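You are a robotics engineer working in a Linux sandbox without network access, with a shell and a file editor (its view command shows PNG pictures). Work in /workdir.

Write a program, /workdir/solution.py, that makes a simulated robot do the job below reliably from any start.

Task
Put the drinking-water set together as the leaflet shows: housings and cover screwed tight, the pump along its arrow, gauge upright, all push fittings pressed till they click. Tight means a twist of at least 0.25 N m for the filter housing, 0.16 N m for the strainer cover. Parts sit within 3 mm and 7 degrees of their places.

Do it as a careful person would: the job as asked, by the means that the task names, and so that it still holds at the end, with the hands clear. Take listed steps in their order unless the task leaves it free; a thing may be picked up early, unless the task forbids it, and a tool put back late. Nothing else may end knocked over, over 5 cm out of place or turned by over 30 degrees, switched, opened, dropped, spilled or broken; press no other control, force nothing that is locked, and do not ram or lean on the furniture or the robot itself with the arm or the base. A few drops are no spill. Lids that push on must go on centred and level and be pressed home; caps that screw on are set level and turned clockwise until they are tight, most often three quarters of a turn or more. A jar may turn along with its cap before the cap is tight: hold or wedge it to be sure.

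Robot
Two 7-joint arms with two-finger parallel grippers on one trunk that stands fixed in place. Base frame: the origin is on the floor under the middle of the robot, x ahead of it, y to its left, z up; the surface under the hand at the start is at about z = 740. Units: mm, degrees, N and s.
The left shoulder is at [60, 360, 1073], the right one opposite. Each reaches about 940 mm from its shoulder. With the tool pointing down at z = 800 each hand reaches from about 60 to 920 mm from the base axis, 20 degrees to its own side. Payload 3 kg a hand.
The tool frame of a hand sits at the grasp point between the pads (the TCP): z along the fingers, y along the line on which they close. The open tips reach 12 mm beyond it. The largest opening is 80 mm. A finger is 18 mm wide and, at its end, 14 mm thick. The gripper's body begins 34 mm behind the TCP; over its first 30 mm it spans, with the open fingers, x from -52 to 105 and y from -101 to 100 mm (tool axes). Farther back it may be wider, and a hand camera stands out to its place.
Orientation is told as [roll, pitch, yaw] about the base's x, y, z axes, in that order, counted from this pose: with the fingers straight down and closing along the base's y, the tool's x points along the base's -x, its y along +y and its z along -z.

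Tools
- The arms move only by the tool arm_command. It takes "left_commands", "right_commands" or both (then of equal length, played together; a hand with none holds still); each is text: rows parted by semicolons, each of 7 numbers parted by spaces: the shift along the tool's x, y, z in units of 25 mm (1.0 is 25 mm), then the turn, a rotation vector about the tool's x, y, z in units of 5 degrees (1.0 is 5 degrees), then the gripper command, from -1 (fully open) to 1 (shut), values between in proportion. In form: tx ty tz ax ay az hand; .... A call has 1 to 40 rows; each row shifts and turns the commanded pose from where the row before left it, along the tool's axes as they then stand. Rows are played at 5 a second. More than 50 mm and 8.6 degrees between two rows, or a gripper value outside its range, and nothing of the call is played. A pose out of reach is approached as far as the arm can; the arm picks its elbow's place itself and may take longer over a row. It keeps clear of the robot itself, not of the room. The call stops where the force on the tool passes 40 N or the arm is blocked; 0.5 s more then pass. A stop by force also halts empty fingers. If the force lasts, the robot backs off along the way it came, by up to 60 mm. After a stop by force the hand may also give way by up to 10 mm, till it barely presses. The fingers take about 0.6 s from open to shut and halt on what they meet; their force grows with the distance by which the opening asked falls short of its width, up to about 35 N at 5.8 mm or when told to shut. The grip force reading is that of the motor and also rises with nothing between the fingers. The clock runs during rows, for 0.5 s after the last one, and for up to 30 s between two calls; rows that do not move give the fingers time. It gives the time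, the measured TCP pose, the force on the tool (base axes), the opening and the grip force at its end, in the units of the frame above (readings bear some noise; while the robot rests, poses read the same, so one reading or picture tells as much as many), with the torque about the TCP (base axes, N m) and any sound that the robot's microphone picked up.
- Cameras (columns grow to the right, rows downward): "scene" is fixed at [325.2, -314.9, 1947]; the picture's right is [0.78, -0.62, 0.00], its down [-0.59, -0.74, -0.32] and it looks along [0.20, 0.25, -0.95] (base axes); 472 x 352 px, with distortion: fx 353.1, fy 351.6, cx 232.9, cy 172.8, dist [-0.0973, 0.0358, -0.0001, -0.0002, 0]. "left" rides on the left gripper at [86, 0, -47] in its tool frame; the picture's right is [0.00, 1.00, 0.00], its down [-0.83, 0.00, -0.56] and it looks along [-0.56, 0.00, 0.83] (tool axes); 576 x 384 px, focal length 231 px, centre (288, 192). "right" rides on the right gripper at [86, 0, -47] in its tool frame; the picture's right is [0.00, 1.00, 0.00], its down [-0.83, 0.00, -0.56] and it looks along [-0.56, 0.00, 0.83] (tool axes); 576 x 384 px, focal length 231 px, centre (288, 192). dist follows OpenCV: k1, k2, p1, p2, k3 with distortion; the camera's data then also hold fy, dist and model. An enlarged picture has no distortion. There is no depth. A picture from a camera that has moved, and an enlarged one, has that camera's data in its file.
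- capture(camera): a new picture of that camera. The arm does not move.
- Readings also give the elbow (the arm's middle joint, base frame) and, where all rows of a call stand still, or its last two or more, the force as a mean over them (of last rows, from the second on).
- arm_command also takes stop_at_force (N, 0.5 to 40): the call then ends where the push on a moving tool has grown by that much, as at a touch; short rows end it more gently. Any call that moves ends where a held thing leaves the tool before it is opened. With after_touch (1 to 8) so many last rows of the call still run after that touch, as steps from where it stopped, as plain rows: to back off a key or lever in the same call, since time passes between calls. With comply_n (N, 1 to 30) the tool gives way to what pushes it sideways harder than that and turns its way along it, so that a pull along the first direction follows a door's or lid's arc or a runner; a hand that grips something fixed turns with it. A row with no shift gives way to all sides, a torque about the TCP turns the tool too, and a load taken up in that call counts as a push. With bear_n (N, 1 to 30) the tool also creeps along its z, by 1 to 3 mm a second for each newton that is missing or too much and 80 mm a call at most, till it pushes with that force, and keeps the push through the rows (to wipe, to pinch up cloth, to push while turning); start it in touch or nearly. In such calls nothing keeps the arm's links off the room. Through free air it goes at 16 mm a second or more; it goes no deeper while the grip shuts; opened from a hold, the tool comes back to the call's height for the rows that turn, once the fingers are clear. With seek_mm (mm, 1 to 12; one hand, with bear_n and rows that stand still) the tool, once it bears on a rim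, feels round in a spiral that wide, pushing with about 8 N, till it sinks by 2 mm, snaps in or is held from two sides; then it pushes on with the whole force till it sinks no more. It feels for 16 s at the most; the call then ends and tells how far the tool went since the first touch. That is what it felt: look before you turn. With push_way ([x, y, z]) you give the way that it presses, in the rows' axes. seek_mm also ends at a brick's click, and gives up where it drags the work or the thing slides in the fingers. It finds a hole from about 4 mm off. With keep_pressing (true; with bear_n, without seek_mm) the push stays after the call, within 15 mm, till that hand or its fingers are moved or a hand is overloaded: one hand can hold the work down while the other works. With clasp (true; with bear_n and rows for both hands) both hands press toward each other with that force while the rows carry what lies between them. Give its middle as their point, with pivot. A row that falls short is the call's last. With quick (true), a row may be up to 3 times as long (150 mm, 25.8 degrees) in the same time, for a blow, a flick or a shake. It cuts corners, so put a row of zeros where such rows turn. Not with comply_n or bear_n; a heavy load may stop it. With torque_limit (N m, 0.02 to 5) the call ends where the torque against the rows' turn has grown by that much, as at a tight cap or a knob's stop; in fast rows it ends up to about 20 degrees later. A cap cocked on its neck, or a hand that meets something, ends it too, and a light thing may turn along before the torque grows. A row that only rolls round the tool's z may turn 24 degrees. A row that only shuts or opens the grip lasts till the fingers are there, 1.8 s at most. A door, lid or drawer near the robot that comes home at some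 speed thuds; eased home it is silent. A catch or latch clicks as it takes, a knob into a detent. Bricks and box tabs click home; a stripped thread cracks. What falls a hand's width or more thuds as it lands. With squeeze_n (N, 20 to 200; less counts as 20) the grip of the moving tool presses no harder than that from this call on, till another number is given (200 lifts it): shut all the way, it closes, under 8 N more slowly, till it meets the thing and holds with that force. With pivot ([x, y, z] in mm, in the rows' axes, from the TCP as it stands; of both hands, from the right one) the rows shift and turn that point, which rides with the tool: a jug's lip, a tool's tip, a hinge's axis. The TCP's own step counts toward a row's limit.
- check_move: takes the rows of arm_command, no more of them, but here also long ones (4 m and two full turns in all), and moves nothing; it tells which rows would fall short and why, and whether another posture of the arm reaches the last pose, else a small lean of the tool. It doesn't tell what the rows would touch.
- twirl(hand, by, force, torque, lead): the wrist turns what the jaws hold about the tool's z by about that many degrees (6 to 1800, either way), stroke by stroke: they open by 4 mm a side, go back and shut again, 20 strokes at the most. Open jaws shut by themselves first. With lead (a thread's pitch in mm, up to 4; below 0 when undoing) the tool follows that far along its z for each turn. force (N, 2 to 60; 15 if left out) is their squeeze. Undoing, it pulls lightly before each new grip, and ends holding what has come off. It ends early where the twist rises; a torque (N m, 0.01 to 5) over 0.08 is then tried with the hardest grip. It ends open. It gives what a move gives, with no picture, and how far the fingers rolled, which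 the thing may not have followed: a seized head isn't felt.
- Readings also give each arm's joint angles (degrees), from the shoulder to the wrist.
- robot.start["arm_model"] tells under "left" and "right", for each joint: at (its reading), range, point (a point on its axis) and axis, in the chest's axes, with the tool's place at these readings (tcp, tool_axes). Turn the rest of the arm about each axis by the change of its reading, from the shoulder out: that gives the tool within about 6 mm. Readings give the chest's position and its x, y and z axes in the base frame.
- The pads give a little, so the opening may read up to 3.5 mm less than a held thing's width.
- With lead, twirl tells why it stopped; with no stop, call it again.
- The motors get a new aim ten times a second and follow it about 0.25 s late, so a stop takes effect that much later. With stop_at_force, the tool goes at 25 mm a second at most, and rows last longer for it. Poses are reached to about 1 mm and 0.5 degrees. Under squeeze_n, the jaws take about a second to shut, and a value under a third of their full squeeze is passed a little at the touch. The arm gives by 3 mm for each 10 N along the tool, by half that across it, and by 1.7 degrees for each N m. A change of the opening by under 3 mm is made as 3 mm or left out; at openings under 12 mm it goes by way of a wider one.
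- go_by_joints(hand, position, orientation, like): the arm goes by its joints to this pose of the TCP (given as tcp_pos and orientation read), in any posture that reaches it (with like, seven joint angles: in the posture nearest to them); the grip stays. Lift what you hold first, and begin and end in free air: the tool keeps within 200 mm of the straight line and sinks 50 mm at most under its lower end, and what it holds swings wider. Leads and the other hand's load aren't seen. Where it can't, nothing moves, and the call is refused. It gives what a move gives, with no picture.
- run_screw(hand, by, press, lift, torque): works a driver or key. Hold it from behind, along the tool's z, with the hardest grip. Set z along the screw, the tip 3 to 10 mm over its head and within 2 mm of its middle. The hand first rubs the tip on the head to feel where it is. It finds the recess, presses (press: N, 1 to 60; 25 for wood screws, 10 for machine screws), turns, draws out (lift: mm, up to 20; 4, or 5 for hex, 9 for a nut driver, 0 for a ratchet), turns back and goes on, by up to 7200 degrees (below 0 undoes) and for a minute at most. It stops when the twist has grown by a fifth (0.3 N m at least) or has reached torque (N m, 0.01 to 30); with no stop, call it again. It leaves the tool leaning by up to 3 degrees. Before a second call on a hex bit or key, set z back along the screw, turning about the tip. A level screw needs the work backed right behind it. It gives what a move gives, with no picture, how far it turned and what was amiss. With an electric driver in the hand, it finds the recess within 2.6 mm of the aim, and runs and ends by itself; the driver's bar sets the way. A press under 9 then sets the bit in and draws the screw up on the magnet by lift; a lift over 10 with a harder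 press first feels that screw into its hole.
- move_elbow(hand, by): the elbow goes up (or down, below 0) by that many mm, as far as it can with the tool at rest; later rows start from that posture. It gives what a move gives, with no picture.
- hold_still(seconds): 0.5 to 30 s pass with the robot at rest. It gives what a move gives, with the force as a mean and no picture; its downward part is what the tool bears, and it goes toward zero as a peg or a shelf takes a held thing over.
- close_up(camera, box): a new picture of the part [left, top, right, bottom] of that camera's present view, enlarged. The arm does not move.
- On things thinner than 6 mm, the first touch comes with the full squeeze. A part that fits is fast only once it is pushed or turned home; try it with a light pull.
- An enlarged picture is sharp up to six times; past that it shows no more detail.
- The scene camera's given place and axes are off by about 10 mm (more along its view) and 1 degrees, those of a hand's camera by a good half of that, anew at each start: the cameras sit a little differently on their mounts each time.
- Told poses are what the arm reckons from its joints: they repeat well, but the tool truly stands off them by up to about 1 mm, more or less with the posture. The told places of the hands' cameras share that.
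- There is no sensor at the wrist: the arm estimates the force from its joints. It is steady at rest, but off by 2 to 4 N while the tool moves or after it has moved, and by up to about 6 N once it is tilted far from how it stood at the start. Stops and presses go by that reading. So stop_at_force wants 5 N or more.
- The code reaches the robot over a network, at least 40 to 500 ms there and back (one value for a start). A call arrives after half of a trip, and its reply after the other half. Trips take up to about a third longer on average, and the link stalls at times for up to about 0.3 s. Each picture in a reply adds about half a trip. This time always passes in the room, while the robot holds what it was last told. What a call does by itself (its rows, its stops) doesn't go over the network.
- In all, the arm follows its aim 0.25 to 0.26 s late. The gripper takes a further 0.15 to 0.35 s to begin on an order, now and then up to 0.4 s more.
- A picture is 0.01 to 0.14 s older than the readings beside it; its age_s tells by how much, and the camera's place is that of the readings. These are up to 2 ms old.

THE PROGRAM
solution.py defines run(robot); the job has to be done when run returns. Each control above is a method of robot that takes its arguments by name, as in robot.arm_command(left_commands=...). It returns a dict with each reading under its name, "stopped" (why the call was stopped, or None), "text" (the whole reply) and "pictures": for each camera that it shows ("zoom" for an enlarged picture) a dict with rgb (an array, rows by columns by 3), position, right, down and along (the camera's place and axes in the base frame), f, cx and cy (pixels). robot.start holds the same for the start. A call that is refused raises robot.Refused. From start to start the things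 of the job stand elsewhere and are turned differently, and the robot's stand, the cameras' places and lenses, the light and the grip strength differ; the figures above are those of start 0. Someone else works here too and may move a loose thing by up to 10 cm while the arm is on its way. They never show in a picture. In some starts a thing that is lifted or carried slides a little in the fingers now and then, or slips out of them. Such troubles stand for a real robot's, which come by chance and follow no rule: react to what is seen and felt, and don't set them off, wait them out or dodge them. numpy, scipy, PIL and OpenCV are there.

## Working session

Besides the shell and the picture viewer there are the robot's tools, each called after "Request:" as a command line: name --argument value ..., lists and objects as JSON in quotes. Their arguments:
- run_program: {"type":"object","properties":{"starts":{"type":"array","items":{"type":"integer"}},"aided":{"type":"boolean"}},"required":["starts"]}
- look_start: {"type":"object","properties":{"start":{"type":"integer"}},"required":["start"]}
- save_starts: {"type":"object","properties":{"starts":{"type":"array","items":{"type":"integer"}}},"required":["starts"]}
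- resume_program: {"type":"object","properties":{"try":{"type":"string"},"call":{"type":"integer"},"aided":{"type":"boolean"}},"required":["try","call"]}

Start 0 reads:
time: 0.0
left_tcp_pos: [617.0, 279.5, 1011.9]
left_orientation: [0.0, 0.0, 0.0]
left_force: [0.0, 0.0, 0.0]
left_ft_torque: [0.0, 0.0, 0.0]
left_grip_width: 80.0
left_finger_force: 0.1
left_joint angles: [4.0, 6.1, 4.3, 120.0, -0.6, 53.9, 8.6]
left_elbow: [174.9, 346.0, 1378.1]
right_tcp_pos: [565.3, -237.0, 1046.5]
right_orientation: [0.0, 0.0, 0.0]
right_force: [0.0, 0.0, 0.0]
right_ft_torque: [0.0, 0.0, 0.0]
right_grip_width: 80.0
right_finger_force: 0.0
right_joint angles: [8.8, -3.1, 4.9, 126.1, 0.3, 57.0, 13.5]
right_elbow: [123.0, -343.1, 1392.9]
chest position: [0.0, -0.0, 1072.9]
chest axes: [[1.0, -0.0002, 0.0], [0.0002, 1.0, 0.0], [0.0, 0.0, 1.0]]
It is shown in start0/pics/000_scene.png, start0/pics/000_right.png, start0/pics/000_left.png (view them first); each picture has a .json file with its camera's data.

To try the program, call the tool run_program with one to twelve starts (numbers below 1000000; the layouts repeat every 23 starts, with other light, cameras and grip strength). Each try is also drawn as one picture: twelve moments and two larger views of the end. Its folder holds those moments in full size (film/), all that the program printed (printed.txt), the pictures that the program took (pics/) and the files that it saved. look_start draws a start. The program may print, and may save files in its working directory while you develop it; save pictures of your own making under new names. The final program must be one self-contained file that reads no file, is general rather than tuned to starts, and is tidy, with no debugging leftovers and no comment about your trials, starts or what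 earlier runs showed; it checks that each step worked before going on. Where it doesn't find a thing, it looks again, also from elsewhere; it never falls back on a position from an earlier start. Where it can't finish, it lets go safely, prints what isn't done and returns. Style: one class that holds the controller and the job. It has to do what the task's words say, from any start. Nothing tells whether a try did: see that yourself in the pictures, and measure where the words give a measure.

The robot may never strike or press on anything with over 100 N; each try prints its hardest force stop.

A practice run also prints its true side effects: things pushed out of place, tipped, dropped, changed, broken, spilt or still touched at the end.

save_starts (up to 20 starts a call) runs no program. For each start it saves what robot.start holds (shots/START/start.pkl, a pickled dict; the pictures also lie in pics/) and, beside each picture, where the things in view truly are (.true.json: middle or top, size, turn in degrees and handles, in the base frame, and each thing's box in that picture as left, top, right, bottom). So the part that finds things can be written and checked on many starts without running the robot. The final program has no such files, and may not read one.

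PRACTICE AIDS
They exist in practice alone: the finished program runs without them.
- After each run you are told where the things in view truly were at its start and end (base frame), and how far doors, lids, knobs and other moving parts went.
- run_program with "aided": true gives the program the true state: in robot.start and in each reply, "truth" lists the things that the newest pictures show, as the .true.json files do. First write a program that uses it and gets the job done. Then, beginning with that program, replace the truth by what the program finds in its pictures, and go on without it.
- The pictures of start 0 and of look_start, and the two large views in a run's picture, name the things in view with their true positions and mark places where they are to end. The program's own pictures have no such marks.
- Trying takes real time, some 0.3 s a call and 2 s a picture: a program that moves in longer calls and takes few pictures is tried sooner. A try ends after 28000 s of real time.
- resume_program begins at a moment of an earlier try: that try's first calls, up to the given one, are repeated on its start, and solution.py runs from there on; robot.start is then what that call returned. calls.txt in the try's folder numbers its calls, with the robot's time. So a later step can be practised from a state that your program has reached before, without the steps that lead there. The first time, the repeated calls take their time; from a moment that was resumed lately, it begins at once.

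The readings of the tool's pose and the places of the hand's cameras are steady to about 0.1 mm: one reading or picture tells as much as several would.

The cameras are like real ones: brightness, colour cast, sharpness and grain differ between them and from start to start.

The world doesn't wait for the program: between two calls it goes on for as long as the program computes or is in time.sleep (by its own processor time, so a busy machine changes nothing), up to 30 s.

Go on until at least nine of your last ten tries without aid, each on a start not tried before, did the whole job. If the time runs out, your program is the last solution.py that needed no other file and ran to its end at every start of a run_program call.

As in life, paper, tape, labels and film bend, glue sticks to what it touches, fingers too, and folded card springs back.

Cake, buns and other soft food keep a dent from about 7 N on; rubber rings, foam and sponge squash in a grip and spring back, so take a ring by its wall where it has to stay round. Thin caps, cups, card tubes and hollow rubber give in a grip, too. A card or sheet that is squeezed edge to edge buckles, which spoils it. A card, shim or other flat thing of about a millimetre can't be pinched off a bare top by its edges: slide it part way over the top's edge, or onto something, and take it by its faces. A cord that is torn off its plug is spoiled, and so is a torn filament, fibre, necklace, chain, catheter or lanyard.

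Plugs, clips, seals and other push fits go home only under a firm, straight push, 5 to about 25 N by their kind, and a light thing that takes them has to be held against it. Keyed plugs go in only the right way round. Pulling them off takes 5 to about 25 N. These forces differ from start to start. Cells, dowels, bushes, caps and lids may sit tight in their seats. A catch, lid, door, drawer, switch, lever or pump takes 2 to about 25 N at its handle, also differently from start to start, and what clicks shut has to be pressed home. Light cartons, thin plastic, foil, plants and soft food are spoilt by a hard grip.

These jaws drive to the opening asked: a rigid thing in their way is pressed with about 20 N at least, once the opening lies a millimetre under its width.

```bash
cd /workdir; ls -laR . | head -60; cat start0/pics/*.json; nproc; python3 -c "import cv2, numpy, scipy; print(cv2.__version__, numpy.__version__, scipy.__version__)"
```

```text
.:
total 16
drwxr-xr-x  4 agent agent 4096 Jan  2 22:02 .
drwxr-xr-x 22 root  root  4096 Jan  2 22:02 ..
drwxr-xr-x  2 agent agent 4096 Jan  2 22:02 pics
drwxr-xr-x  3 agent agent 4096 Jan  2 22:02 start0

./pics:
total 8
drwxr-xr-x 2 agent agent 4096 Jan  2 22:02 .
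drwxr-xr-x 4 agent agent 4096 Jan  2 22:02 ..

./start0:
total 12
drwxr-xr-x 3 agent agent 4096 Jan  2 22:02 .
drwxr-xr-x 4 agent agent 4096 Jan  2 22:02 ..
drwxr-xr-x 2 agent agent 4096 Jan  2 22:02 pics

./start0/pics:
total 940
drwxr-xr-x 2 agent agent   4096 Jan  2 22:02 .
drwxr-xr-x 3 agent agent   4096 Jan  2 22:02 ..
-rw-r--r-- 1 agent agent    192 Jan  1  1970 000_left.json
-rw-r--r-- 1 agent agent 303440 Jan  1  1970 000_left.png
-rw-r--r-- 1 agent agent    191 Jan  1  1970 000_right.json
-rw-r--r-- 1 agent agent 342642 Jan  1  1970 000_right.png
-rw-r--r-- 1 agent agent    276 Jan  1  1970 000_scene.json
-rw-r--r-- 1 agent agent 288497 Jan  1  1970 000_scene.png
{"position": [532.8, 278.9, 1058.7], "right": [0.0007, 1.0, 0.0002], "down": [0.8265, -0.0006, 0.563], "along": [0.563, -0.0002, -0.8265], "f": 231.3, "cx": 288.0, "cy": 192.0, "age_s": 0.047}{"position": [479.1, -236.6, 1093.4], "right": [0.0007, 1.0, 0.0005], "down": [0.8264, -0.0008, 0.5631], "along": [0.5631, 0.0, -0.8264], "f": 231.3, "cx": 288.0, "cy": 192.0, "age_s": 0.037}{"position": [325.2, -314.9, 1947.0], "right": [0.784, -0.6208, 0.0], "down": [-0.5883, -0.7429, -0.3193], "along": [0.1982, 0.2503, -0.9477], "f": 353.1, "cx": 232.9, "cy": 172.8, "fy": 351.6, "dist": [-0.0973, 0.0358, -0.0001, -0.0002, 0], "model": "radial", "age_s": 0.115}2
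4.12.0 2.3.5 1.16.1
```

View /workdir/start0/pics/000_scene.png

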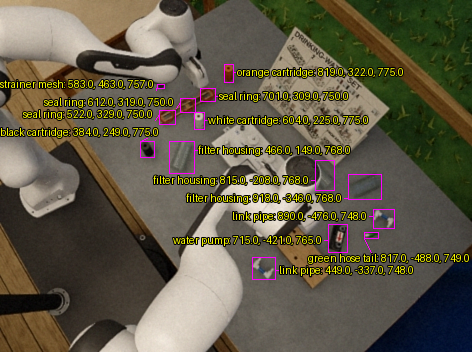

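View /workdir/start0/pics/000_right.png

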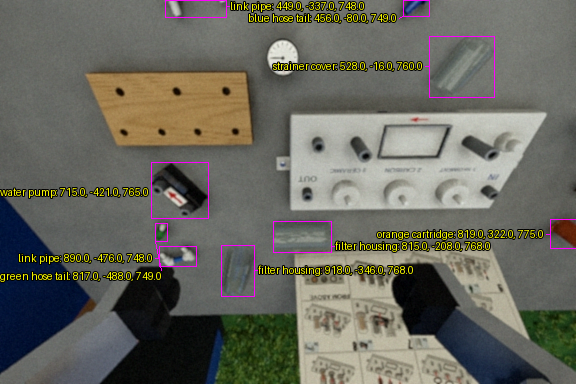

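View /workdir/start0/pics/000_left.png

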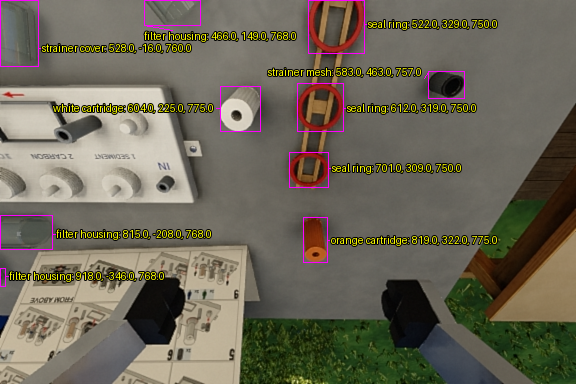

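Request:
save_starts --starts '[0,1,2,3,4,5,6,7,8,9,10,11,12,13,14,15,16,17,18,19]'

```text
shots/0: start.pkl, pics/000_scene.true.json, pics/000_right.true.json, pics/000_left.true.json
shots/1: start.pkl, pics/000_scene.true.json, pics/000_right.true.json, pics/000_left.true.json
shots/2: start.pkl, pics/000_scene.true.json, pics/000_right.true.json, pics/000_left.true.json
shots/3: start.pkl, pics/000_scene.true.json, pics/000_right.true.json, pics/000_left.true.json
shots/4: start.pkl, pics/000_scene.true.json, pics/000_right.true.json, pics/000_left.true.json
shots/5: start.pkl, pics/000_scene.true.json, pics/000_right.true.json, pics/000_left.true.json
shots/6: start.pkl, pics/000_scene.true.json, pics/000_right.true.json, pics/000_left.true.json
shots/7: start.pkl, pics/000_scene.true.json, pics/000_right.true.json, pics/000_left.true.json
shots/8: start.pkl, pics/000_scene.true.json, pics/000_right.true.json, pics/000_left.true.json
shots/9: start.pkl, pics/000_scene.true.json, pics/000_right.true.json, pics/000_left.true.json
shots/10: start.pkl, pics/000_scene.true.json, pics/000_right.true.json, pics/000_left.true.json
shots/11: start.pkl, pics/000_scene.true.json, pics/000_right.true.json, pics/000_left.true.json
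shots/12: start.pkl, pics/000_scene.true.json, pics/000_right.true.json, pics/000_left.true.json
shots/13: start.pkl, pics/000_scene.true.json, pics/000_right.true.json, pics/000_left.true.json
shots/14: start.pkl, pics/000_scene.true.json, pics/000_right.true.json, pics/000_left.true.json
shots/15: start.pkl, pics/000_scene.true.json, pics/000_right.true.json, pics/000_left.true.json
shots/16: start.pkl, pics/000_scene.true.json, pics/000_right.true.json, pics/000_left.true.json
shots/17: start.pkl, pics/000_scene.true.json, pics/000_right.true.json, pics/000_left.true.json
shots/18: start.pkl, pics/000_scene.true.json, pics/000_right.true.json, pics/000_left.true.json
shots/19: start.pkl, pics/000_scene.true.json, pics/000_right.true.json, pics/000_left.true.json
```

Request:
save_starts --starts '[20,21,22]'

```text
shots/20: start.pkl, pics/000_scene.true.json, pics/000_right.true.json, pics/000_left.true.json
shots/21: start.pkl, pics/000_scene.true.json, pics/000_right.true.json, pics/000_left.true.json
shots/22: start.pkl, pics/000_scene.true.json, pics/000_right.true.json, pics/000_left.true.json
```

Request:
look_start --start 1

```text
time: 0.0
left_tcp_pos: [619.8, 280.6, 1095.7]
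left_orientation: [0.0, 0.0, -0.1]
left_force: [0.0, 0.0, 0.0]
left_ft_torque: [0.0, 0.0, 0.0]
left_grip_width: 80.2
left_finger_force: 0.0
left_joint angles: [4.2, 2.0, 3.9, 112.3, -0.2, 65.7, 8.1]
left_elbow: [152.8, 348.0, 1386.0]
right_tcp_pos: [595.4, -186.5, 1099.7]
right_orientation: [0.0, 0.1, -0.1]
right_force: [0.0, 0.0, 0.0]
right_ft_torque: [0.0, 0.0, 0.0]
right_grip_width: 80.2
right_finger_force: 0.0
right_joint angles: [13.8, 1.5, 4.2, 112.4, -0.1, 66.2, 18.1]
right_elbow: [146.1, -333.1, 1386.9]
chest position: [-0.0, -0.1, 1073.1]
chest axes: [[1.0, -0.0002, 0.0], [0.0002, 1.0, 0.0], [0.0, 0.0, 1.0]]
pictures: runs/003_start1/pics/000_scene.png, runs/003_start1/pics/000_right.png, runs/003_start1/pics/000_left.png
```

```bash
cd /workdir; ls shots/0 shots/0/pics; cat shots/0/pics/000_scene.true.json; echo; cat shots/0/pics/000_right.true.json; python3 -c "
import pickle
s=pickle.load(open('shots/0/start.pkl','rb'))
for k,v in s.items():
    if k=='pictures':
        for c,p in v.items(): print(c,{a:(b if a!='rgb' else b.shape) for a,b in p.items()})
    else: print(k,repr(v))
"
```

```text
shots/0:
pics
start.pkl

shots/0/pics:
000_left.json
000_left.png
000_left.true.json
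000_right.json
000_right.png
000_right.true.json
000_scene.json
000_scene.png
000_scene.true.json
{"time_s": 0.0, "things": [{"name": "seal ring", "centre": [522.0, 329.0, 750.0], "size": [58.0, 57.0, 5.0], "yaw": -96.0, "tilt": 0, "foot_top_z": [748.0, 753.0], "box": [159, 110, 175, 124]}, {"name": "white cartridge", "centre": [604.0, 225.0, 775.0], "size": [34.0, 34.0, 70.0], "yaw": -85.0, "tilt": 0, "foot_top_z": [740.0, 810.0], "box": [194, 112, 204, 129]}, {"name": "seal ring", "centre": [612.0, 319.0, 750.0], "size": [58.0, 57.0, 5.0], "yaw": -96.0, "tilt": 0, "foot_top_z": [748.0, 753.0], "box": [180, 98, 195, 112]}, {"name": "black cartridge", "centre": [384.0, 249.0, 775.0], "size": [34.0, 34.0, 70.0], "yaw": -12.0, "tilt": 0, "foot_top_z": [740.0, 810.0], "box": [140, 141, 154, 157]}, {"name": "seal ring", "centre": [701.0, 309.0, 750.0], "size": [58.0, 57.0, 5.0], "yaw": -96.0, "tilt": 0, "foot_top_z": [748.0, 753.0], "box": [200, 88, 215, 101]}, {"name": "orange cartridge", "centre": [819.0, 322.0, 775.0], "size": [34.0, 34.0, 70.0], "yaw": -74.0, "tilt": 0, "foot_top_z": [740.0, 810.0], "box": [224, 64, 233, 82]}, {"name": "strainer mesh", "centre": [583.0, 463.0, 757.0], "size": [23.0, 22.0, 34.0], "yaw": 6.0, "tilt": 0, "foot_top_z": [740.0, 774.0], "box": [157, 84, 164, 88]}, {"name": "filter housing", "centre": [918.0, -346.0, 768.0], "size": [56.0, 56.0, 105.0], "yaw": 166.0, "tilt": 90, "foot_top_z": [740.0, 796.0], "box": [348, 174, 381, 199]}, {"name": "filter housing", "centre": [815.0, -208.0, 768.0], "size": [56.0, 56.0, 105.0], "yaw": -89.0, "tilt": 90, "foot_top_z": [740.0, 796.0], "box": [315, 160, 334, 190]}, {"name": "filter housing", "centre": [466.0, 149.0, 768.0], "size": [56.0, 56.0, 105.0], "yaw": 35.0, "tilt": 90, "foot_top_z": [740.0,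 796.0], "box": [169, 141, 194, 173]}, {"name": "strainer cover", "centre": [528.0, -16.0, 760.0], "size": [40.0, 40.0, 56.0], "yaw": -29.0, "tilt": 90, "foot_top_z": [740.0, 780.0]}, {"name": "water pump", "centre": [715.0, -421.0, 765.0], "size": [86.0, 44.0, 50.0], "yaw": -146.0, "tilt": 0, "foot_top_z": [740.0, 790.0], "box": [328, 224, 347, 252]}, {"name": "link pipe", "centre": [449.0, -337.0, 748.0], "size": [71.0, 16.0, 39.0], "yaw": -78.0, "tilt": 90, "foot_top_z": [740.0, 756.0], "box": [252, 257, 275, 279]}, {"name": "blue hose tail", "centre": [456.0, -80.0, 749.0], "size": [18.0, 18.0, 47.0], "yaw": 45.0, "tilt": 90, "foot_top_z": [740.0, 758.0]}, {"name": "link pipe", "centre": [890.0, -476.0, 748.0], "size": [71.0, 16.0, 39.0], "yaw": 110.0, "tilt": 90, "foot_top_z": [740.0, 756.0], "box": [373, 209, 394, 228]}, {"name": "green hose tail", "centre": [817.0, -488.0, 749.0], "size": [18.0, 18.0, 47.0], "yaw": 60.0, "tilt": 90, "foot_top_z": [740.0, 758.0], "box": [364, 232, 378, 238]}]}
{"time_s": 0.0, "things": [{"name": "seal ring", "centre": [522.0, 329.0, 750.0], "size": [58.0, 57.0, 5.0], "yaw": -96.0, "tilt": 0, "foot_top_z": [748.0, 753.0]}, {"name": "white cartridge", "centre": [604.0, 225.0, 775.0], "size": [34.0, 34.0, 70.0], "yaw": -85.0, "tilt": 0, "foot_top_z": [740.0, 810.0]}, {"name": "seal ring", "centre": [612.0, 319.0, 750.0], "size": [58.0, 57.0, 5.0], "yaw": -96.0, "tilt": 0, "foot_top_z": [748.0, 753.0]}, {"name": "black cartridge", "centre": [384.0, 249.0, 775.0], "size": [34.0, 34.0, 70.0], "yaw": -12.0, "tilt": 0, "foot_top_z": [740.0, 810.0]}, {"name": "seal ring", "centre": [701.0, 309.0, 750.0], "size": [58.0, 57.0, 5.0], "yaw": -96.0, "tilt": 0, "foot_top_z": [748.0, 753.0]}, {"name": "orange cartridge", "centre": [819.0, 322.0, 775.0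], "size": [34.0, 34.0, 70.0], "yaw": -74.0, "tilt": 0, "foot_top_z": [740.0, 810.0], "box": [550, 219, 576, 248]}, {"name": "strainer mesh", "centre": [583.0, 463.0, 757.0], "size": [23.0, 22.0, 34.0], "yaw": 6.0, "tilt": 0, "foot_top_z": [740.0, 774.0]}, {"name": "filter housing", "centre": [918.0, -346.0, 768.0], "size": [56.0, 56.0, 105.0], "yaw": 166.0, "tilt": 90, "foot_top_z": [740.0, 796.0], "box": [221, 245, 254, 296]}, {"name": "filter housing", "centre": [815.0, -208.0, 768.0], "size": [56.0, 56.0, 105.0], "yaw": -89.0, "tilt": 90, "foot_top_z": [740.0, 796.0], "box": [273, 221, 331, 252]}, {"name": "filter housing", "centre": [466.0, 149.0, 768.0], "size": [56.0, 56.0, 105.0], "yaw": 35.0, "tilt": 90, "foot_top_z": [740.0, 796.0]}, {"name": "strainer cover", "centre": [528.0, -16.0, 760.0], "size": [40.0, 40.0, 56.0], "yaw": -29.0, "tilt": 90, "foot_top_z": [740.0, 780.0], "box": [429, 36, 494, 97]}, {"name": "water pump", "centre": [715.0, -421.0, 765.0], "size": [86.0, 44.0, 50.0], "yaw": -146.0, "tilt": 0, "foot_top_z": [740.0, 790.0], "box": [151, 162, 208, 218]}, {"name": "link pipe", "centre": [449.0, -337.0, 748.0], "size": [71.0, 16.0, 39.0], "yaw": -78.0, "tilt": 90, "foot_top_z": [740.0, 756.0], "box": [165, 0, 226, 17]}, {"name": "blue hose tail", "centre": [456.0, -80.0, 749.0], "size": [18.0, 18.0, 47.0], "yaw": 45.0, "tilt": 90, "foot_top_z": [740.0, 758.0], "box": [403, 0, 429, 16]}, {"name": "link pipe", "centre": [890.0, -476.0, 748.0], "size": [71.0, 16.0, 39.0], "yaw": 110.0, "tilt": 90, "foot_top_z": [740.0, 756.0], "box": [159, 246, 196, 266]}, {"name": "green hose tail", "centre": [817.0, -488.0, 749.0], "size": [18.0, 18.0, 47.0], "yaw": 60.0, "tilt": 90, "foot_top_z": [740.0, 758.0], "box": [155, 223, 167, 241]}]}stopped None
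text 'time: 0.0\nleft_tcp_pos: [617.0, 279.5, 1011.9]\nleft_orientation: [0.0, 0.0, 0.0]\nleft_force: [0.0, 0.0, 0.0]\nleft_ft_torque: [0.0, 0.0, 0.0]\nleft_grip_width: 80.0\nleft_finger_force: 0.1\nleft_joint angles: [4.0, 6.1, 4.3, 120.0, -0.6, 53.9, 8.6]\nleft_elbow: [174.9, 346.0, 1378.1]\nright_tcp_pos: [565.3, -237.0, 1046.5]\nright_orientation: [0.0, 0.0, 0.0]\nright_force: [0.0, 0.0, 0.0]\nright_ft_torque: [0.0, 0.0, 0.0]\nright_grip_width: 80.0\nright_finger_force: 0.0\nright_joint angles: [8.8, -3.1, 4.9, 126.1, 0.3, 57.0, 13.5]\nright_elbow: [123.0, -343.1, 1392.9]\nchest position: [0.0, -0.0, 1072.9]\nchest axes: [[1.0, -0.0002, 0.0], [0.0002, 1.0, 0.0], [0.0, 0.0, 1.0]]'
time 0.0
left_tcp_pos [617.0, 279.5, 1011.9]
left_orientation [0.0, 0.0, 0.0]
left_force [0.0, 0.0, 0.0]
left_ft_torque [0.0, 0.0, 0.0]
left_grip_width 80.0
left_finger_force 0.1
left_joint angles [4.0, 6.1, 4.3, 120.0, -0.6, 53.9, 8.6]
left_elbow [174.9, 346.0, 1378.1]
right_tcp_pos [565.3, -237.0, 1046.5]
right_orientation [0.0, 0.0, 0.0]
right_force [0.0, 0.0, 0.0]
right_ft_torque [0.0, 0.0, 0.0]
right_grip_width 80.0
right_finger_force 0.0
right_joint angles [8.8, -3.1, 4.9, 126.1, 0.3, 57.0, 13.5]
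right_elbow [123.0, -343.1, 1392.9]
chest position [0.0, -0.0, 1072.9]
chest axes [[1.0, -0.0002, 0.0], [0.0002, 1.0, 0.0], [0.0, 0.0, 1.0]]
scene {'position': array([ 325.2, -314.9, 1947. ]), 'right': array([ 0.784 , -0.6208,  0.    ]), 'down': array([-0.5883, -0.7429, -0.3193]), 'along': array([ 0.1982,  0.2503, -0.9477]), 'f': 353.1, 'cx': 232.9, 'cy': 172.8, 'fy': 351.6, 'dist': array([-0.0973,  0.0358, -0.0001, -0.0002,  0.    ]), 'model': 'radial', 'age_s': 0.115, 'rgb': (352, 472, 3)}
right {'position': array([ 479.1, -236.6, 1093.4]), 'right': array([7.e-04, 1.e+00, 5.e-04]), 'down': array([ 8.264e-01, -8.000e-04,  5.631e-01]), 'along': array([ 0.5631,  0.    , -0.8264]), 'f': 231.3, 'cx': 288.0, 'cy': 192.0, 'age_s': 0.037, 'rgb': (384, 576, 3)}
left {'position': array([ 532.8,  278.9, 1058.7]), 'right': array([7.e-04, 1.e+00, 2.e-04]), 'down': array([ 8.265e-01, -6.000e-04,  5.630e-01]), 'along': array([ 5.630e-01, -2.000e-04, -8.265e-01]), 'f': 231.3, 'cx': 288.0, 'cy': 192.0, 'age_s': 0.047, 'rgb': (384, 576, 3)}
arm_model {'left': {'at': [3.97, 6.15, 4.32, 119.95, -0.58, 53.92, 8.6], 'range': [[-164.0, 164.0], [-99.0, 99.0], [-164.0, 164.0], [6.0, 174.0], [-164.0, 164.0], [-33.0, 179.0], [-209.0, 119.0]], 'point': [[60.0, 360.0, 0.0], [60.0, 360.0, 0.0], [93.7, 357.7, 314.2], [174.9, 345.8, 305.4], [529.9, 292.9, 145.9], [529.9, 292.9, 145.9], [616.9, 279.7, 38.9]], 'axis': [[0.0, 0.0, -1.0], [0.0693, 0.9976, 0.0], [-0.1068, 0.0074, -0.9943], [0.1439, 0.9896, -0.0081], [-0.7991, 0.121, 0.5889], [0.1497, 0.9887, 0.0], [-0.0001, 0.0, 1.0]], 'slides': [False, False, False, False, False, False, False], 'tcp': [616.9, 279.7, -61.1], 'tool_axes': [[-1.0, 0.0002, -0.0001], [0.0002, 1.0, 0.0], [0.0001, 0.0, -1.0]]}, 'right': {'at': [8.81, -3.14, 4.85, 126.1, 0.32, 57.03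, 13.5], 'range': [[-164.0, 164.0], [-99.0, 99.0], [-164.0, 164.0], [6.0, 174.0], [-164.0, 164.0], [-33.0, 179.0], [-209.0, 119.0]], 'point': [[60.0, -360.0, 0.0], [60.0, -360.0, 0.0], [42.9, -362.7, 315.5], [122.9, -343.2, 320.0], [479.8, -257.2, 180.3], [479.8, -257.2, 180.3], [565.3, -236.7, 73.3]], 'axis': [[0.0, 0.0, 1.0], [-0.1531, 0.9882, 0.0], [-0.0541, -0.0084, 0.9985], [-0.236, 0.9717, -0.0046], [0.8158, 0.1956, -0.5442], [-0.2331, 0.9725, 0.0001], [-0.0001, 0.0001, -1.0]], 'slides': [False, False, False, False, False, False, False], 'tcp': [565.3, -236.7, -26.7], 'tool_axes': [[-1.0, 0.0004, 0.0001], [0.0004, 1.0, 0.0001], [-0.0001, 0.0001, -1.0]]}}
```

View /workdir/runs/003_start1/pics/000_scene.png

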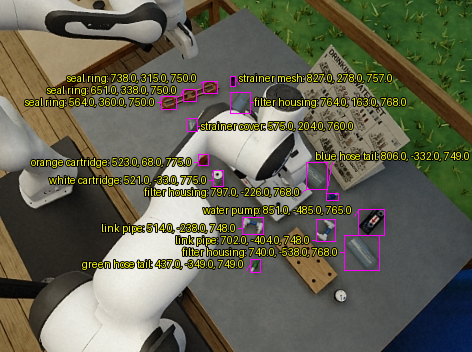

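View /workdir/runs/003_start1/pics/000_right.png

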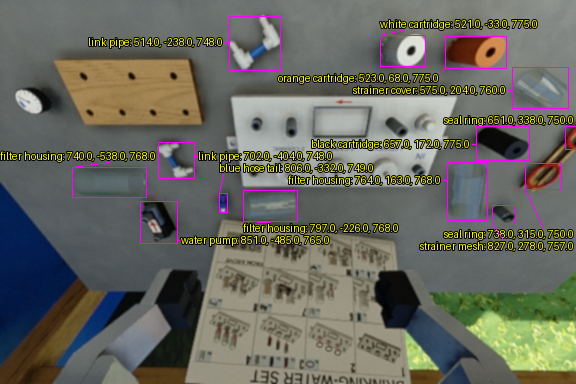

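```bash
cd /workdir; ls; mkdir -p dev; cat > dev/base.py <<'EOF'
import numpy as np, cv2
from scipy.spatial.transform import Rotation as Rot
R0=np.diag([-1.,1,-1])
def rpy(r,p,y): return Rot.from_euler('xyz',[r,p,y],degrees=True).as_matrix()@R0
class B:
    def __init__(s,robot):
        s.r=robot; s.last=robot.start; s.g={'left':-1.,'right':-1.}
    def pose(s,h):
        return np.array(s.last[h+'_tcp_pos'],float), rpy(*s.last[h+'_orientation'])
    def rows(s,h,p,R,step=45,ang=8,g=None):
        p0,Ra=s.pose(h); p=np.array(p,float)
        rv=Rot.from_matrix(Ra.T@R).as_rotvec()
        n=int(max(1,np.ceil(np.linalg.norm(p-p0)/step),np.ceil(np.degrees(np.linalg.norm(rv))/ang)))
        out=[]
        for i in range(n):
            Ri=Ra@Rot.from_rotvec(rv*i/n).as_matrix()
            out.append(list(Ri.T@(p-p0)/n/25)+list(np.degrees(rv)/n/5)+[s.g[h] if g is None else g])
        return out
    def play(s,h,rows,**k):
        for i in range(0,len(rows),40):
            t=';'.join(' '.join('%.4f'%v for v in r) for r in rows[i:i+40])
            s.last=s.r.arm_command(**{h+'_commands':t},**k)
            if s.last['stopped']: print('STOP',s.last['stopped']); break
        return s.last
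    def move(s,h,p,R,step=45,**k):
        return s.play(h,s.rows(h,p,R,step),**k)
    def save(s,name,pic):
        cv2.imwrite(name+'.png',pic['rgb'][:,:,::-1])
EOF
cat dev/base.py > solution.py; cat >> solution.py <<'EOF'
def run(robot):
    b=B(robot)
    b.move('left',[500,450,1050],rpy(0,0,0))
    r=b.move('right',[850,-130,1050],rpy(0,0,0))
    print(r['text'], r.keys(), r['pictures'].keys())
    r=robot.capture(camera='right'); print(r['text'])
    for box in ([150,100,430,300],[150,0,430,200],[150,184,430,384]):
        r=robot.close_up(camera='right',box=box); print(r['text'], {k:(v if k!='rgb' else v.shape) for k,v in r['pictures']['zoom'].items()})
    r=b.move('right',[660,-100,950],rpy(0,30,0))
    r=robot.capture(camera='right'); print(r['text'])
    r=robot.capture(camera='scene'); print(r['text'])
    r=robot.close_up(camera='scene',box=[260,20,400,160])
EOF
```

```text
pics
runs
shots
start0
```

Request:
run_program --starts '[0]'

```text
start 0: the program ran to its end; ended at 9 s after 10 calls; force stops 0; side effects: none; picture: runs/004_start0/film.png
truly, at the start (base frame, mm): seal ring middle [522.0, 329.0, 750.0], turned -96.0 degrees; white cartridge middle [604.0, 225.0, 775.0], turned -85.0 degrees; seal ring middle [612.0, 319.0, 750.0], turned -96.0 degrees; black cartridge middle [384.0, 249.0, 775.0], turned -12.0 degrees; seal ring middle [701.0, 309.0, 750.0], turned -96.0 degrees; orange cartridge middle [819.0, 322.0, 775.0], turned -74.0 degrees; strainer mesh middle [583.0, 463.0, 757.0], turned 6.0 degrees; filter housing middle [918.0, -346.0, 768.0], turned 166.0 degrees; filter housing middle [815.0, -208.0, 768.0], turned -89.0 degrees; filter housing middle [466.0, 149.0, 768.0], turned 35.0 degrees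; strainer cover middle [528.0, -16.0, 760.0], turned -29.0 degrees; water pump middle [715.0, -421.0, 765.0], turned -146.0 degrees; link pipe middle [449.0, -337.0, 748.0], turned -78.0 degrees; blue hose tail middle [456.0, -80.0, 749.0], turned 45.0 degrees; link pipe middle [890.0, -476.0, 748.0], turned 110.0 degrees; green hose tail middle [817.0, -488.0, 749.0], turned 60.0 degrees
truly, at the end (base frame, mm): seal ring middle [522.0, 329.0, 750.0], turned -96.0 degrees; white cartridge middle [604.0, 225.0, 775.0], turned -85.0 degrees; seal ring middle [612.0, 319.0, 750.0], turned -96.0 degrees; black cartridge middle [384.0, 249.0, 775.0], turned -12.0 degrees; seal ring middle [701.0, 309.0, 750.0], turned -96.0 degrees; orange cartridge middle [819.0, 322.0, 775.0], turned -74.0 degrees; strainer mesh middle [583.0, 463.0, 757.0], turned 6.0 degrees; filter housing middle [918.0, -346.0, 768.0], turned 166.0 degrees; filter housing middle [815.0, -208.0, 768.0], turned -89.0 degrees; filter housing middle [466.0, 149.0, 768.0], turned 35.0 degrees; strainer cover middle [528.0, -16.0, 760.0], turned -29.0 degrees; water pump middle [715.0, -421.0, 765.0], turned -146.0 degrees; link pipe middle [449.0, -337.0, 748.0], turned -78.0 degrees; blue hose tail middle [456.0, -80.0, 749.0], turned 45.0 degrees; link pipe middle [890.0, -476.0, 748.0], turned 110.0 degrees; green hose tail middle [817.0, -488.0, 749.0], turned 60.0 degrees
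time: 5.0
left_tcp_pos: [501.1, 449.3, 1049.5]
left_orientation: [0.0, 0.0, 0.0]
left_force: [1.1, 1.7, -0.5]
left_ft_torque: [-0.14, 0.01, 0.02]
left_grip_width: 80.0
left_finger_force: 0.0
left_joint angles: [-5.3, -15.4, -5.9, 138.8, -1.9, 56.5, -10.0]
left_elbow: [55.1, 368.0, 1399.0]
right_tcp_pos: [813.3, -143.4, 1049.1]
right_orientation: [0.0, -0.1, 0.0]
right_force: [0.6, 1.7, -1.4]
right_ft_torque: [-0.16, 0.04, -0.08]
right_grip_width: 80.0
right_finger_force: 0.0
right_joint angles: [15.2, 62.3, 3.5, 23.7, -3.1, 93.9, 16.6]
right_elbow: [366.1, -272.1, 1147.1]
right hand out of reach, approached as far as the arm can: row 7 (row 7: the arm is stretched; short by 39.0 mm and 0.0 degrees)
right joints allow a turn about the tool's z of: [100.0, -230.0]
chest position: [0.0, -0.0, 1072.9]
chest axes: [[1.0, 0.0, 0.0], [0.0, 1.0, 0.0], [0.0, 0.0, 1.0]] dict_keys(['stopped', 'text', 'time', 'left_tcp_pos', 'left_orientation', 'left_force', 'left_ft_torque', 'left_grip_width', 'left_finger_force', 'left_joint angles', 'left_elbow', 'right_tcp_pos', 'right_orientation', 'right_force', 'right_ft_torque', 'right_grip_width', 'right_finger_force', 'right_joint angles', 'right_elbow', 'right hand out of reach, approached as far as the arm can', "right joints allow a turn about the tool's z of", 'chest position', 'chest axes', 'pictures']) dict_keys([])
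taken
1.92 times; it has an f, cx and cy of its own {'position': array([ 726.9, -143.3, 1095.9]), 'right': array([1.e-03, 1.e+00, 8.e-04]), 'down': array([ 0.8254, -0.0013,  0.5645]), 'along': array([ 5.645e-01,  1.000e-04, -8.254e-01]), 'f': 444.1, 'cx': 284.2, 'cy': 176.6, 'age_s': 0.046, 'rgb': (384, 576, 3)}
1.92 times; it has an f, cx and cy of its own {'position': array([ 726.9, -143.3, 1095.9]), 'right': array([1.e-03, 1.e+00, 9.e-04]), 'down': array([ 0.8254, -0.0013,  0.5646]), 'along': array([ 5.646e-01,  2.000e-04, -8.254e-01]), 'f': 444.1, 'cx': 284.2, 'cy': 368.6, 'age_s': 0.019, 'rgb': (384, 576, 3)}
1.92 times; it has an f, cx and cy of its own {'position': array([ 726.9, -143.3, 1096. ]), 'right': array([1.e-03, 1.e+00, 9.e-04]), 'down': array([ 0.8254, -0.0013,  0.5646]), 'along': array([ 5.646e-01,  1.000e-04, -8.254e-01]), 'f': 444.1, 'cx': 284.2, 'cy': 15.4, 'age_s': 0.045, 'rgb': (384, 576, 3)}
taken
taken
```

```bash
cd /workdir; ls -R runs/004_start0; cat runs/004_start0/calls.txt
```

```text
runs/004_start0:
calls.txt
film
film.png
pics
printed.txt
solution.py

runs/004_start0/film:
00_0s.png
01_0s.png
02_5s.png
03_5s.png
04_5s.png
05_5s.png
06_9s.png
07_9s.png
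08_9s.png
09_9s.png
10_9s.png
11_9s.png

runs/004_start0/pics:
000_left.json
000_left.png
000_right.json
000_right.png
000_scene.json
000_scene.png
004_right.json
004_right.png
005_zoom.json
005_zoom.png
006_zoom.json
006_zoom.png
007_zoom.json
007_zoom.png
009_right.json
009_right.png
010_scene.json
010_scene.png
011_zoom.json
011_zoom.png
1 2.4 s arm_command
2 5.0 s arm_command
3 5.2 s capture
4 5.5 s close_up
5 5.7 s close_up
6 6.0 s close_up
7 8.1 s arm_command
8 8.3 s capture
9 8.6 s capture
10 8.8 s close_up
```

View /workdir/runs/004_start0/film.png

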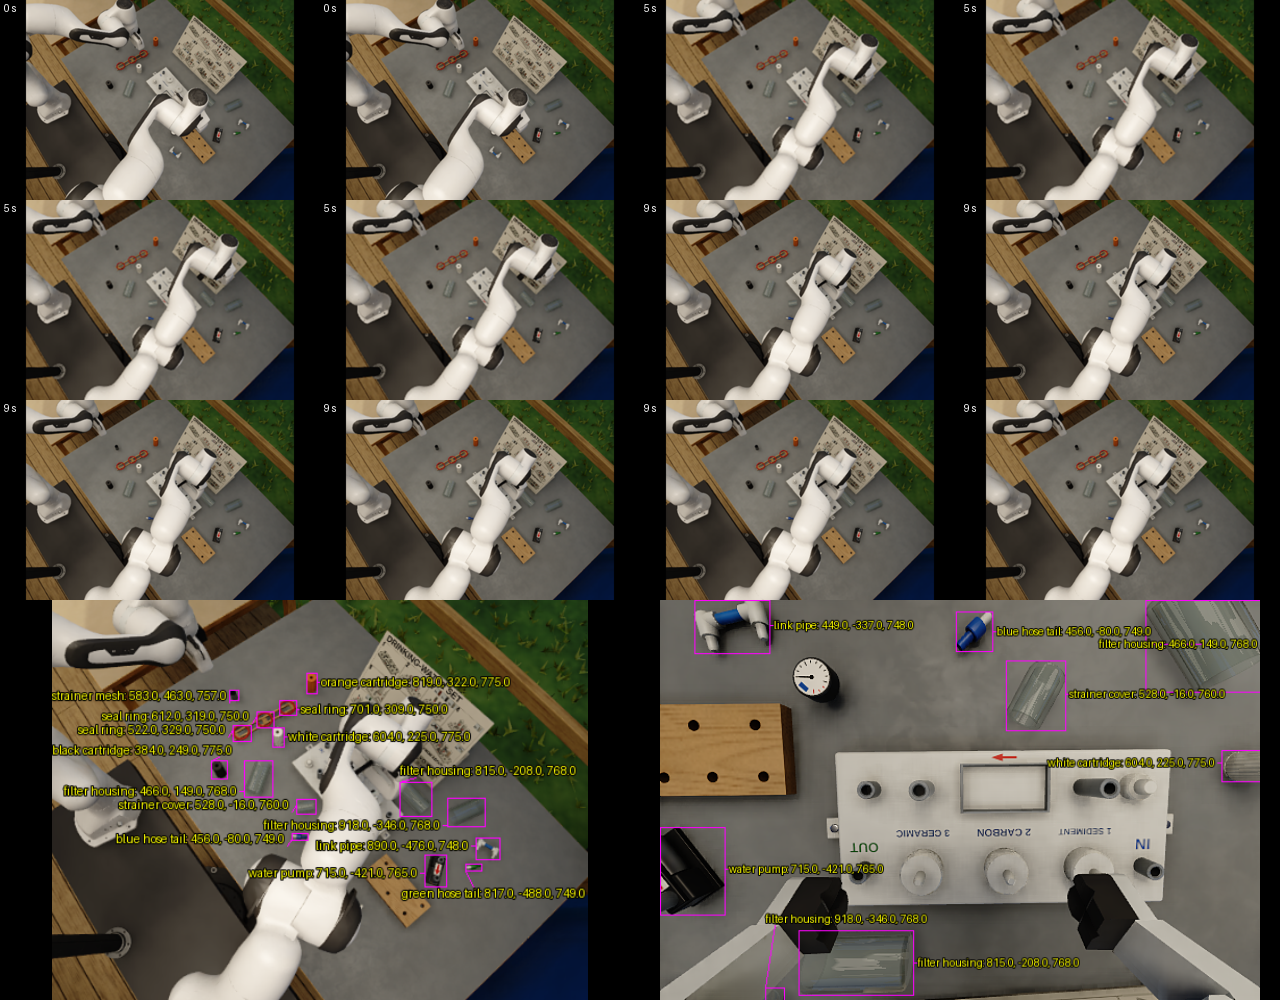

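View /workdir/runs/004_start0/pics/004_right.png

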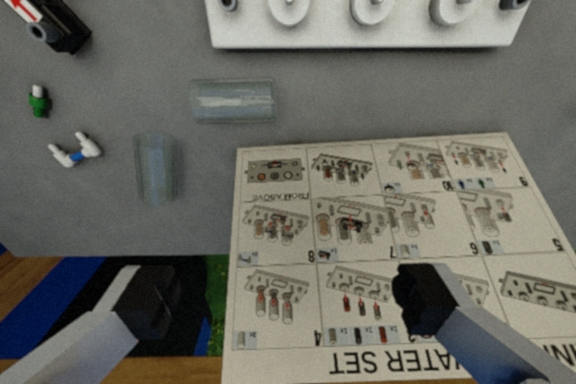

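View /workdir/runs/004_start0/pics/005_zoom.png

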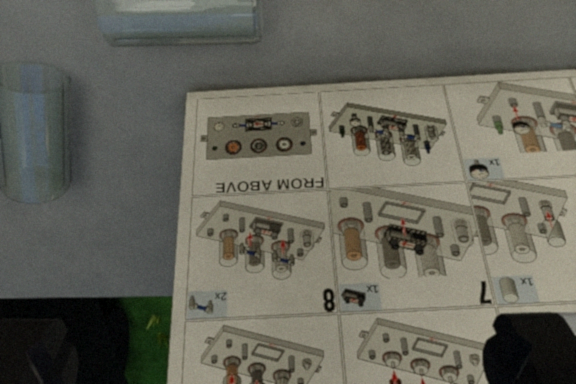

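```bash
cd /workdir; cat >> dev/base.py <<'EOF'
def proj(pic,P):
    d=np.array(P,float)-pic['position']
    z=d@pic['along']
    return np.array([pic['cx']+pic['f']*(d@pic['right'])/z, pic['cy']+pic['f']*(d@pic['down'])/z])
EOF
cat dev/base.py > solution.py; cat >> solution.py <<'EOF'
def run(robot):
    b=B(robot)
    b.move('left',[450,450,1050],rpy(0,0,0))
    r=b.move('right',[830,-30,1020],rpy(0,-35,0))
    print(r['text'])
    r=robot.capture(camera='right'); print(r['text'])
    for y in range(0,3):
      for x in range(0,4):
        robot.close_up(camera='right',box=[100+x*90,10+y*75,100+x*90+135,10+y*75+90])
EOF
```

```text
(no output)
```

Request:
run_program --starts '[0]'

```text
start 0: the program ran to its end; ended at 8 s after 15 calls; force stops 0; side effects: none; picture: runs/005_start0/film.png
truly, at the start (base frame, mm): seal ring middle [522.0, 329.0, 750.0], turned -96.0 degrees; white cartridge middle [604.0, 225.0, 775.0], turned -85.0 degrees; seal ring middle [612.0, 319.0, 750.0], turned -96.0 degrees; black cartridge middle [384.0, 249.0, 775.0], turned -12.0 degrees; seal ring middle [701.0, 309.0, 750.0], turned -96.0 degrees; orange cartridge middle [819.0, 322.0, 775.0], turned -74.0 degrees; strainer mesh middle [583.0, 463.0, 757.0], turned 6.0 degrees; filter housing middle [918.0, -346.0, 768.0], turned 166.0 degrees; filter housing middle [815.0, -208.0, 768.0], turned -89.0 degrees; filter housing middle [466.0, 149.0, 768.0], turned 35.0 degrees; strainer cover middle [528.0, -16.0, 760.0], turned -29.0 degrees; water pump middle [715.0, -421.0, 765.0], turned -146.0 degrees; link pipe middle [449.0, -337.0, 748.0], turned -78.0 degrees; blue hose tail middle [456.0, -80.0, 749.0], turned 45.0 degrees; link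 pipe middle [890.0, -476.0, 748.0], turned 110.0 degrees; green hose tail middle [817.0, -488.0, 749.0], turned 60.0 degrees
truly, at the end (base frame, mm): seal ring middle [522.0, 329.0, 750.0], turned -96.0 degrees; white cartridge middle [604.0, 225.0, 775.0], turned -85.0 degrees; seal ring middle [612.0, 319.0, 750.0], turned -96.0 degrees; black cartridge middle [384.0, 249.0, 775.0], turned -12.0 degrees; seal ring middle [701.0, 309.0, 750.0], turned -96.0 degrees; orange cartridge middle [819.0, 322.0, 775.0], turned -74.0 degrees; strainer mesh middle [583.0, 463.0, 757.0], turned 6.0 degrees; filter housing middle [918.0, -346.0, 768.0], turned 166.0 degrees; filter housing middle [815.0, -208.0, 768.0], turned -89.0 degrees; filter housing middle [466.0, 149.0, 768.0], turned 35.0 degrees; strainer cover middle [528.0, -16.0, 760.0], turned -29.0 degrees; water pump middle [715.0, -421.0, 765.0], turned -146.0 degrees; link pipe middle [449.0, -337.0, 748.0], turned -78.0 degrees; link pipe middle [890.0, -476.0, 748.0], turned 110.0 degrees; green hose tail middle [817.0, -488.0, 749.0], turned 60.0 degrees; pressure gauge middle [516.0, -239.0, 760.0], turned 47.0 degrees
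time: 4.8
left_tcp_pos: [450.9, 449.2, 1049.4]
left_orientation: [0.0, 0.0, 0.0]
left_force: [0.1, 0.6, -0.1]
left_ft_torque: [0.05, -0.17, 0.04]
left_grip_width: 80.0
left_finger_force: 0.0
left_joint angles: [-5.8, -24.4, -6.8, 147.0, -3.3, 57.3, -10.2]
left_elbow: [3.1, 364.0, 1395.0]
right_tcp_pos: [830.2, -29.8, 1019.6]
right_orientation: [-0.1, -34.8, -0.3]
right_force: [-2.1, 1.5, -1.5]
right_ft_torque: [-0.16, -0.14, -0.21]
right_grip_width: 80.0
right_finger_force: 0.0
right_joint angles: [24.7, 43.1, -0.3, 73.0, -25.0, 34.2, 41.9]
right_elbow: [311.1, -245.1, 1247.1]
right joints allow a turn about the tool's z of: [110.0, -260.0]
chest position: [-0.1, -0.2, 1072.9]
chest axes: [[1.0, 0.0, 0.0001], [0.0, 1.0, 0.0002], [-0.0001, -0.0002, 1.0]]
taken
```

```bash
cd /workdir/runs/005_start0/pics; ls; python3 -c "
import cv2,glob,numpy as np
fs=sorted(glob.glob('*zoom.png'))
im=[cv2.imread(f)[::-1,::-1] for f in fs][::-1]
rows=[np.hstack(im[i*4:i*4+4]) for i in range(3)]
cv2.imwrite('/tmp/m.png',np.vstack(rows))
"
```

```text
000_left.json
000_left.png
000_right.json
000_right.png
000_scene.json
000_scene.png
003_right.json
003_right.png
004_zoom.json
004_zoom.png
006_zoom.json
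006_zoom.png
007_zoom.json
007_zoom.png
008_zoom.json
008_zoom.png
009_zoom.json
009_zoom.png
010_zoom.json
010_zoom.png
011_zoom.json
011_zoom.png
012_zoom.json
012_zoom.png
013_zoom.json
013_zoom.png
014_zoom.json
014_zoom.png
015_zoom.json
015_zoom.png
016_zoom.json
016_zoom.png
```

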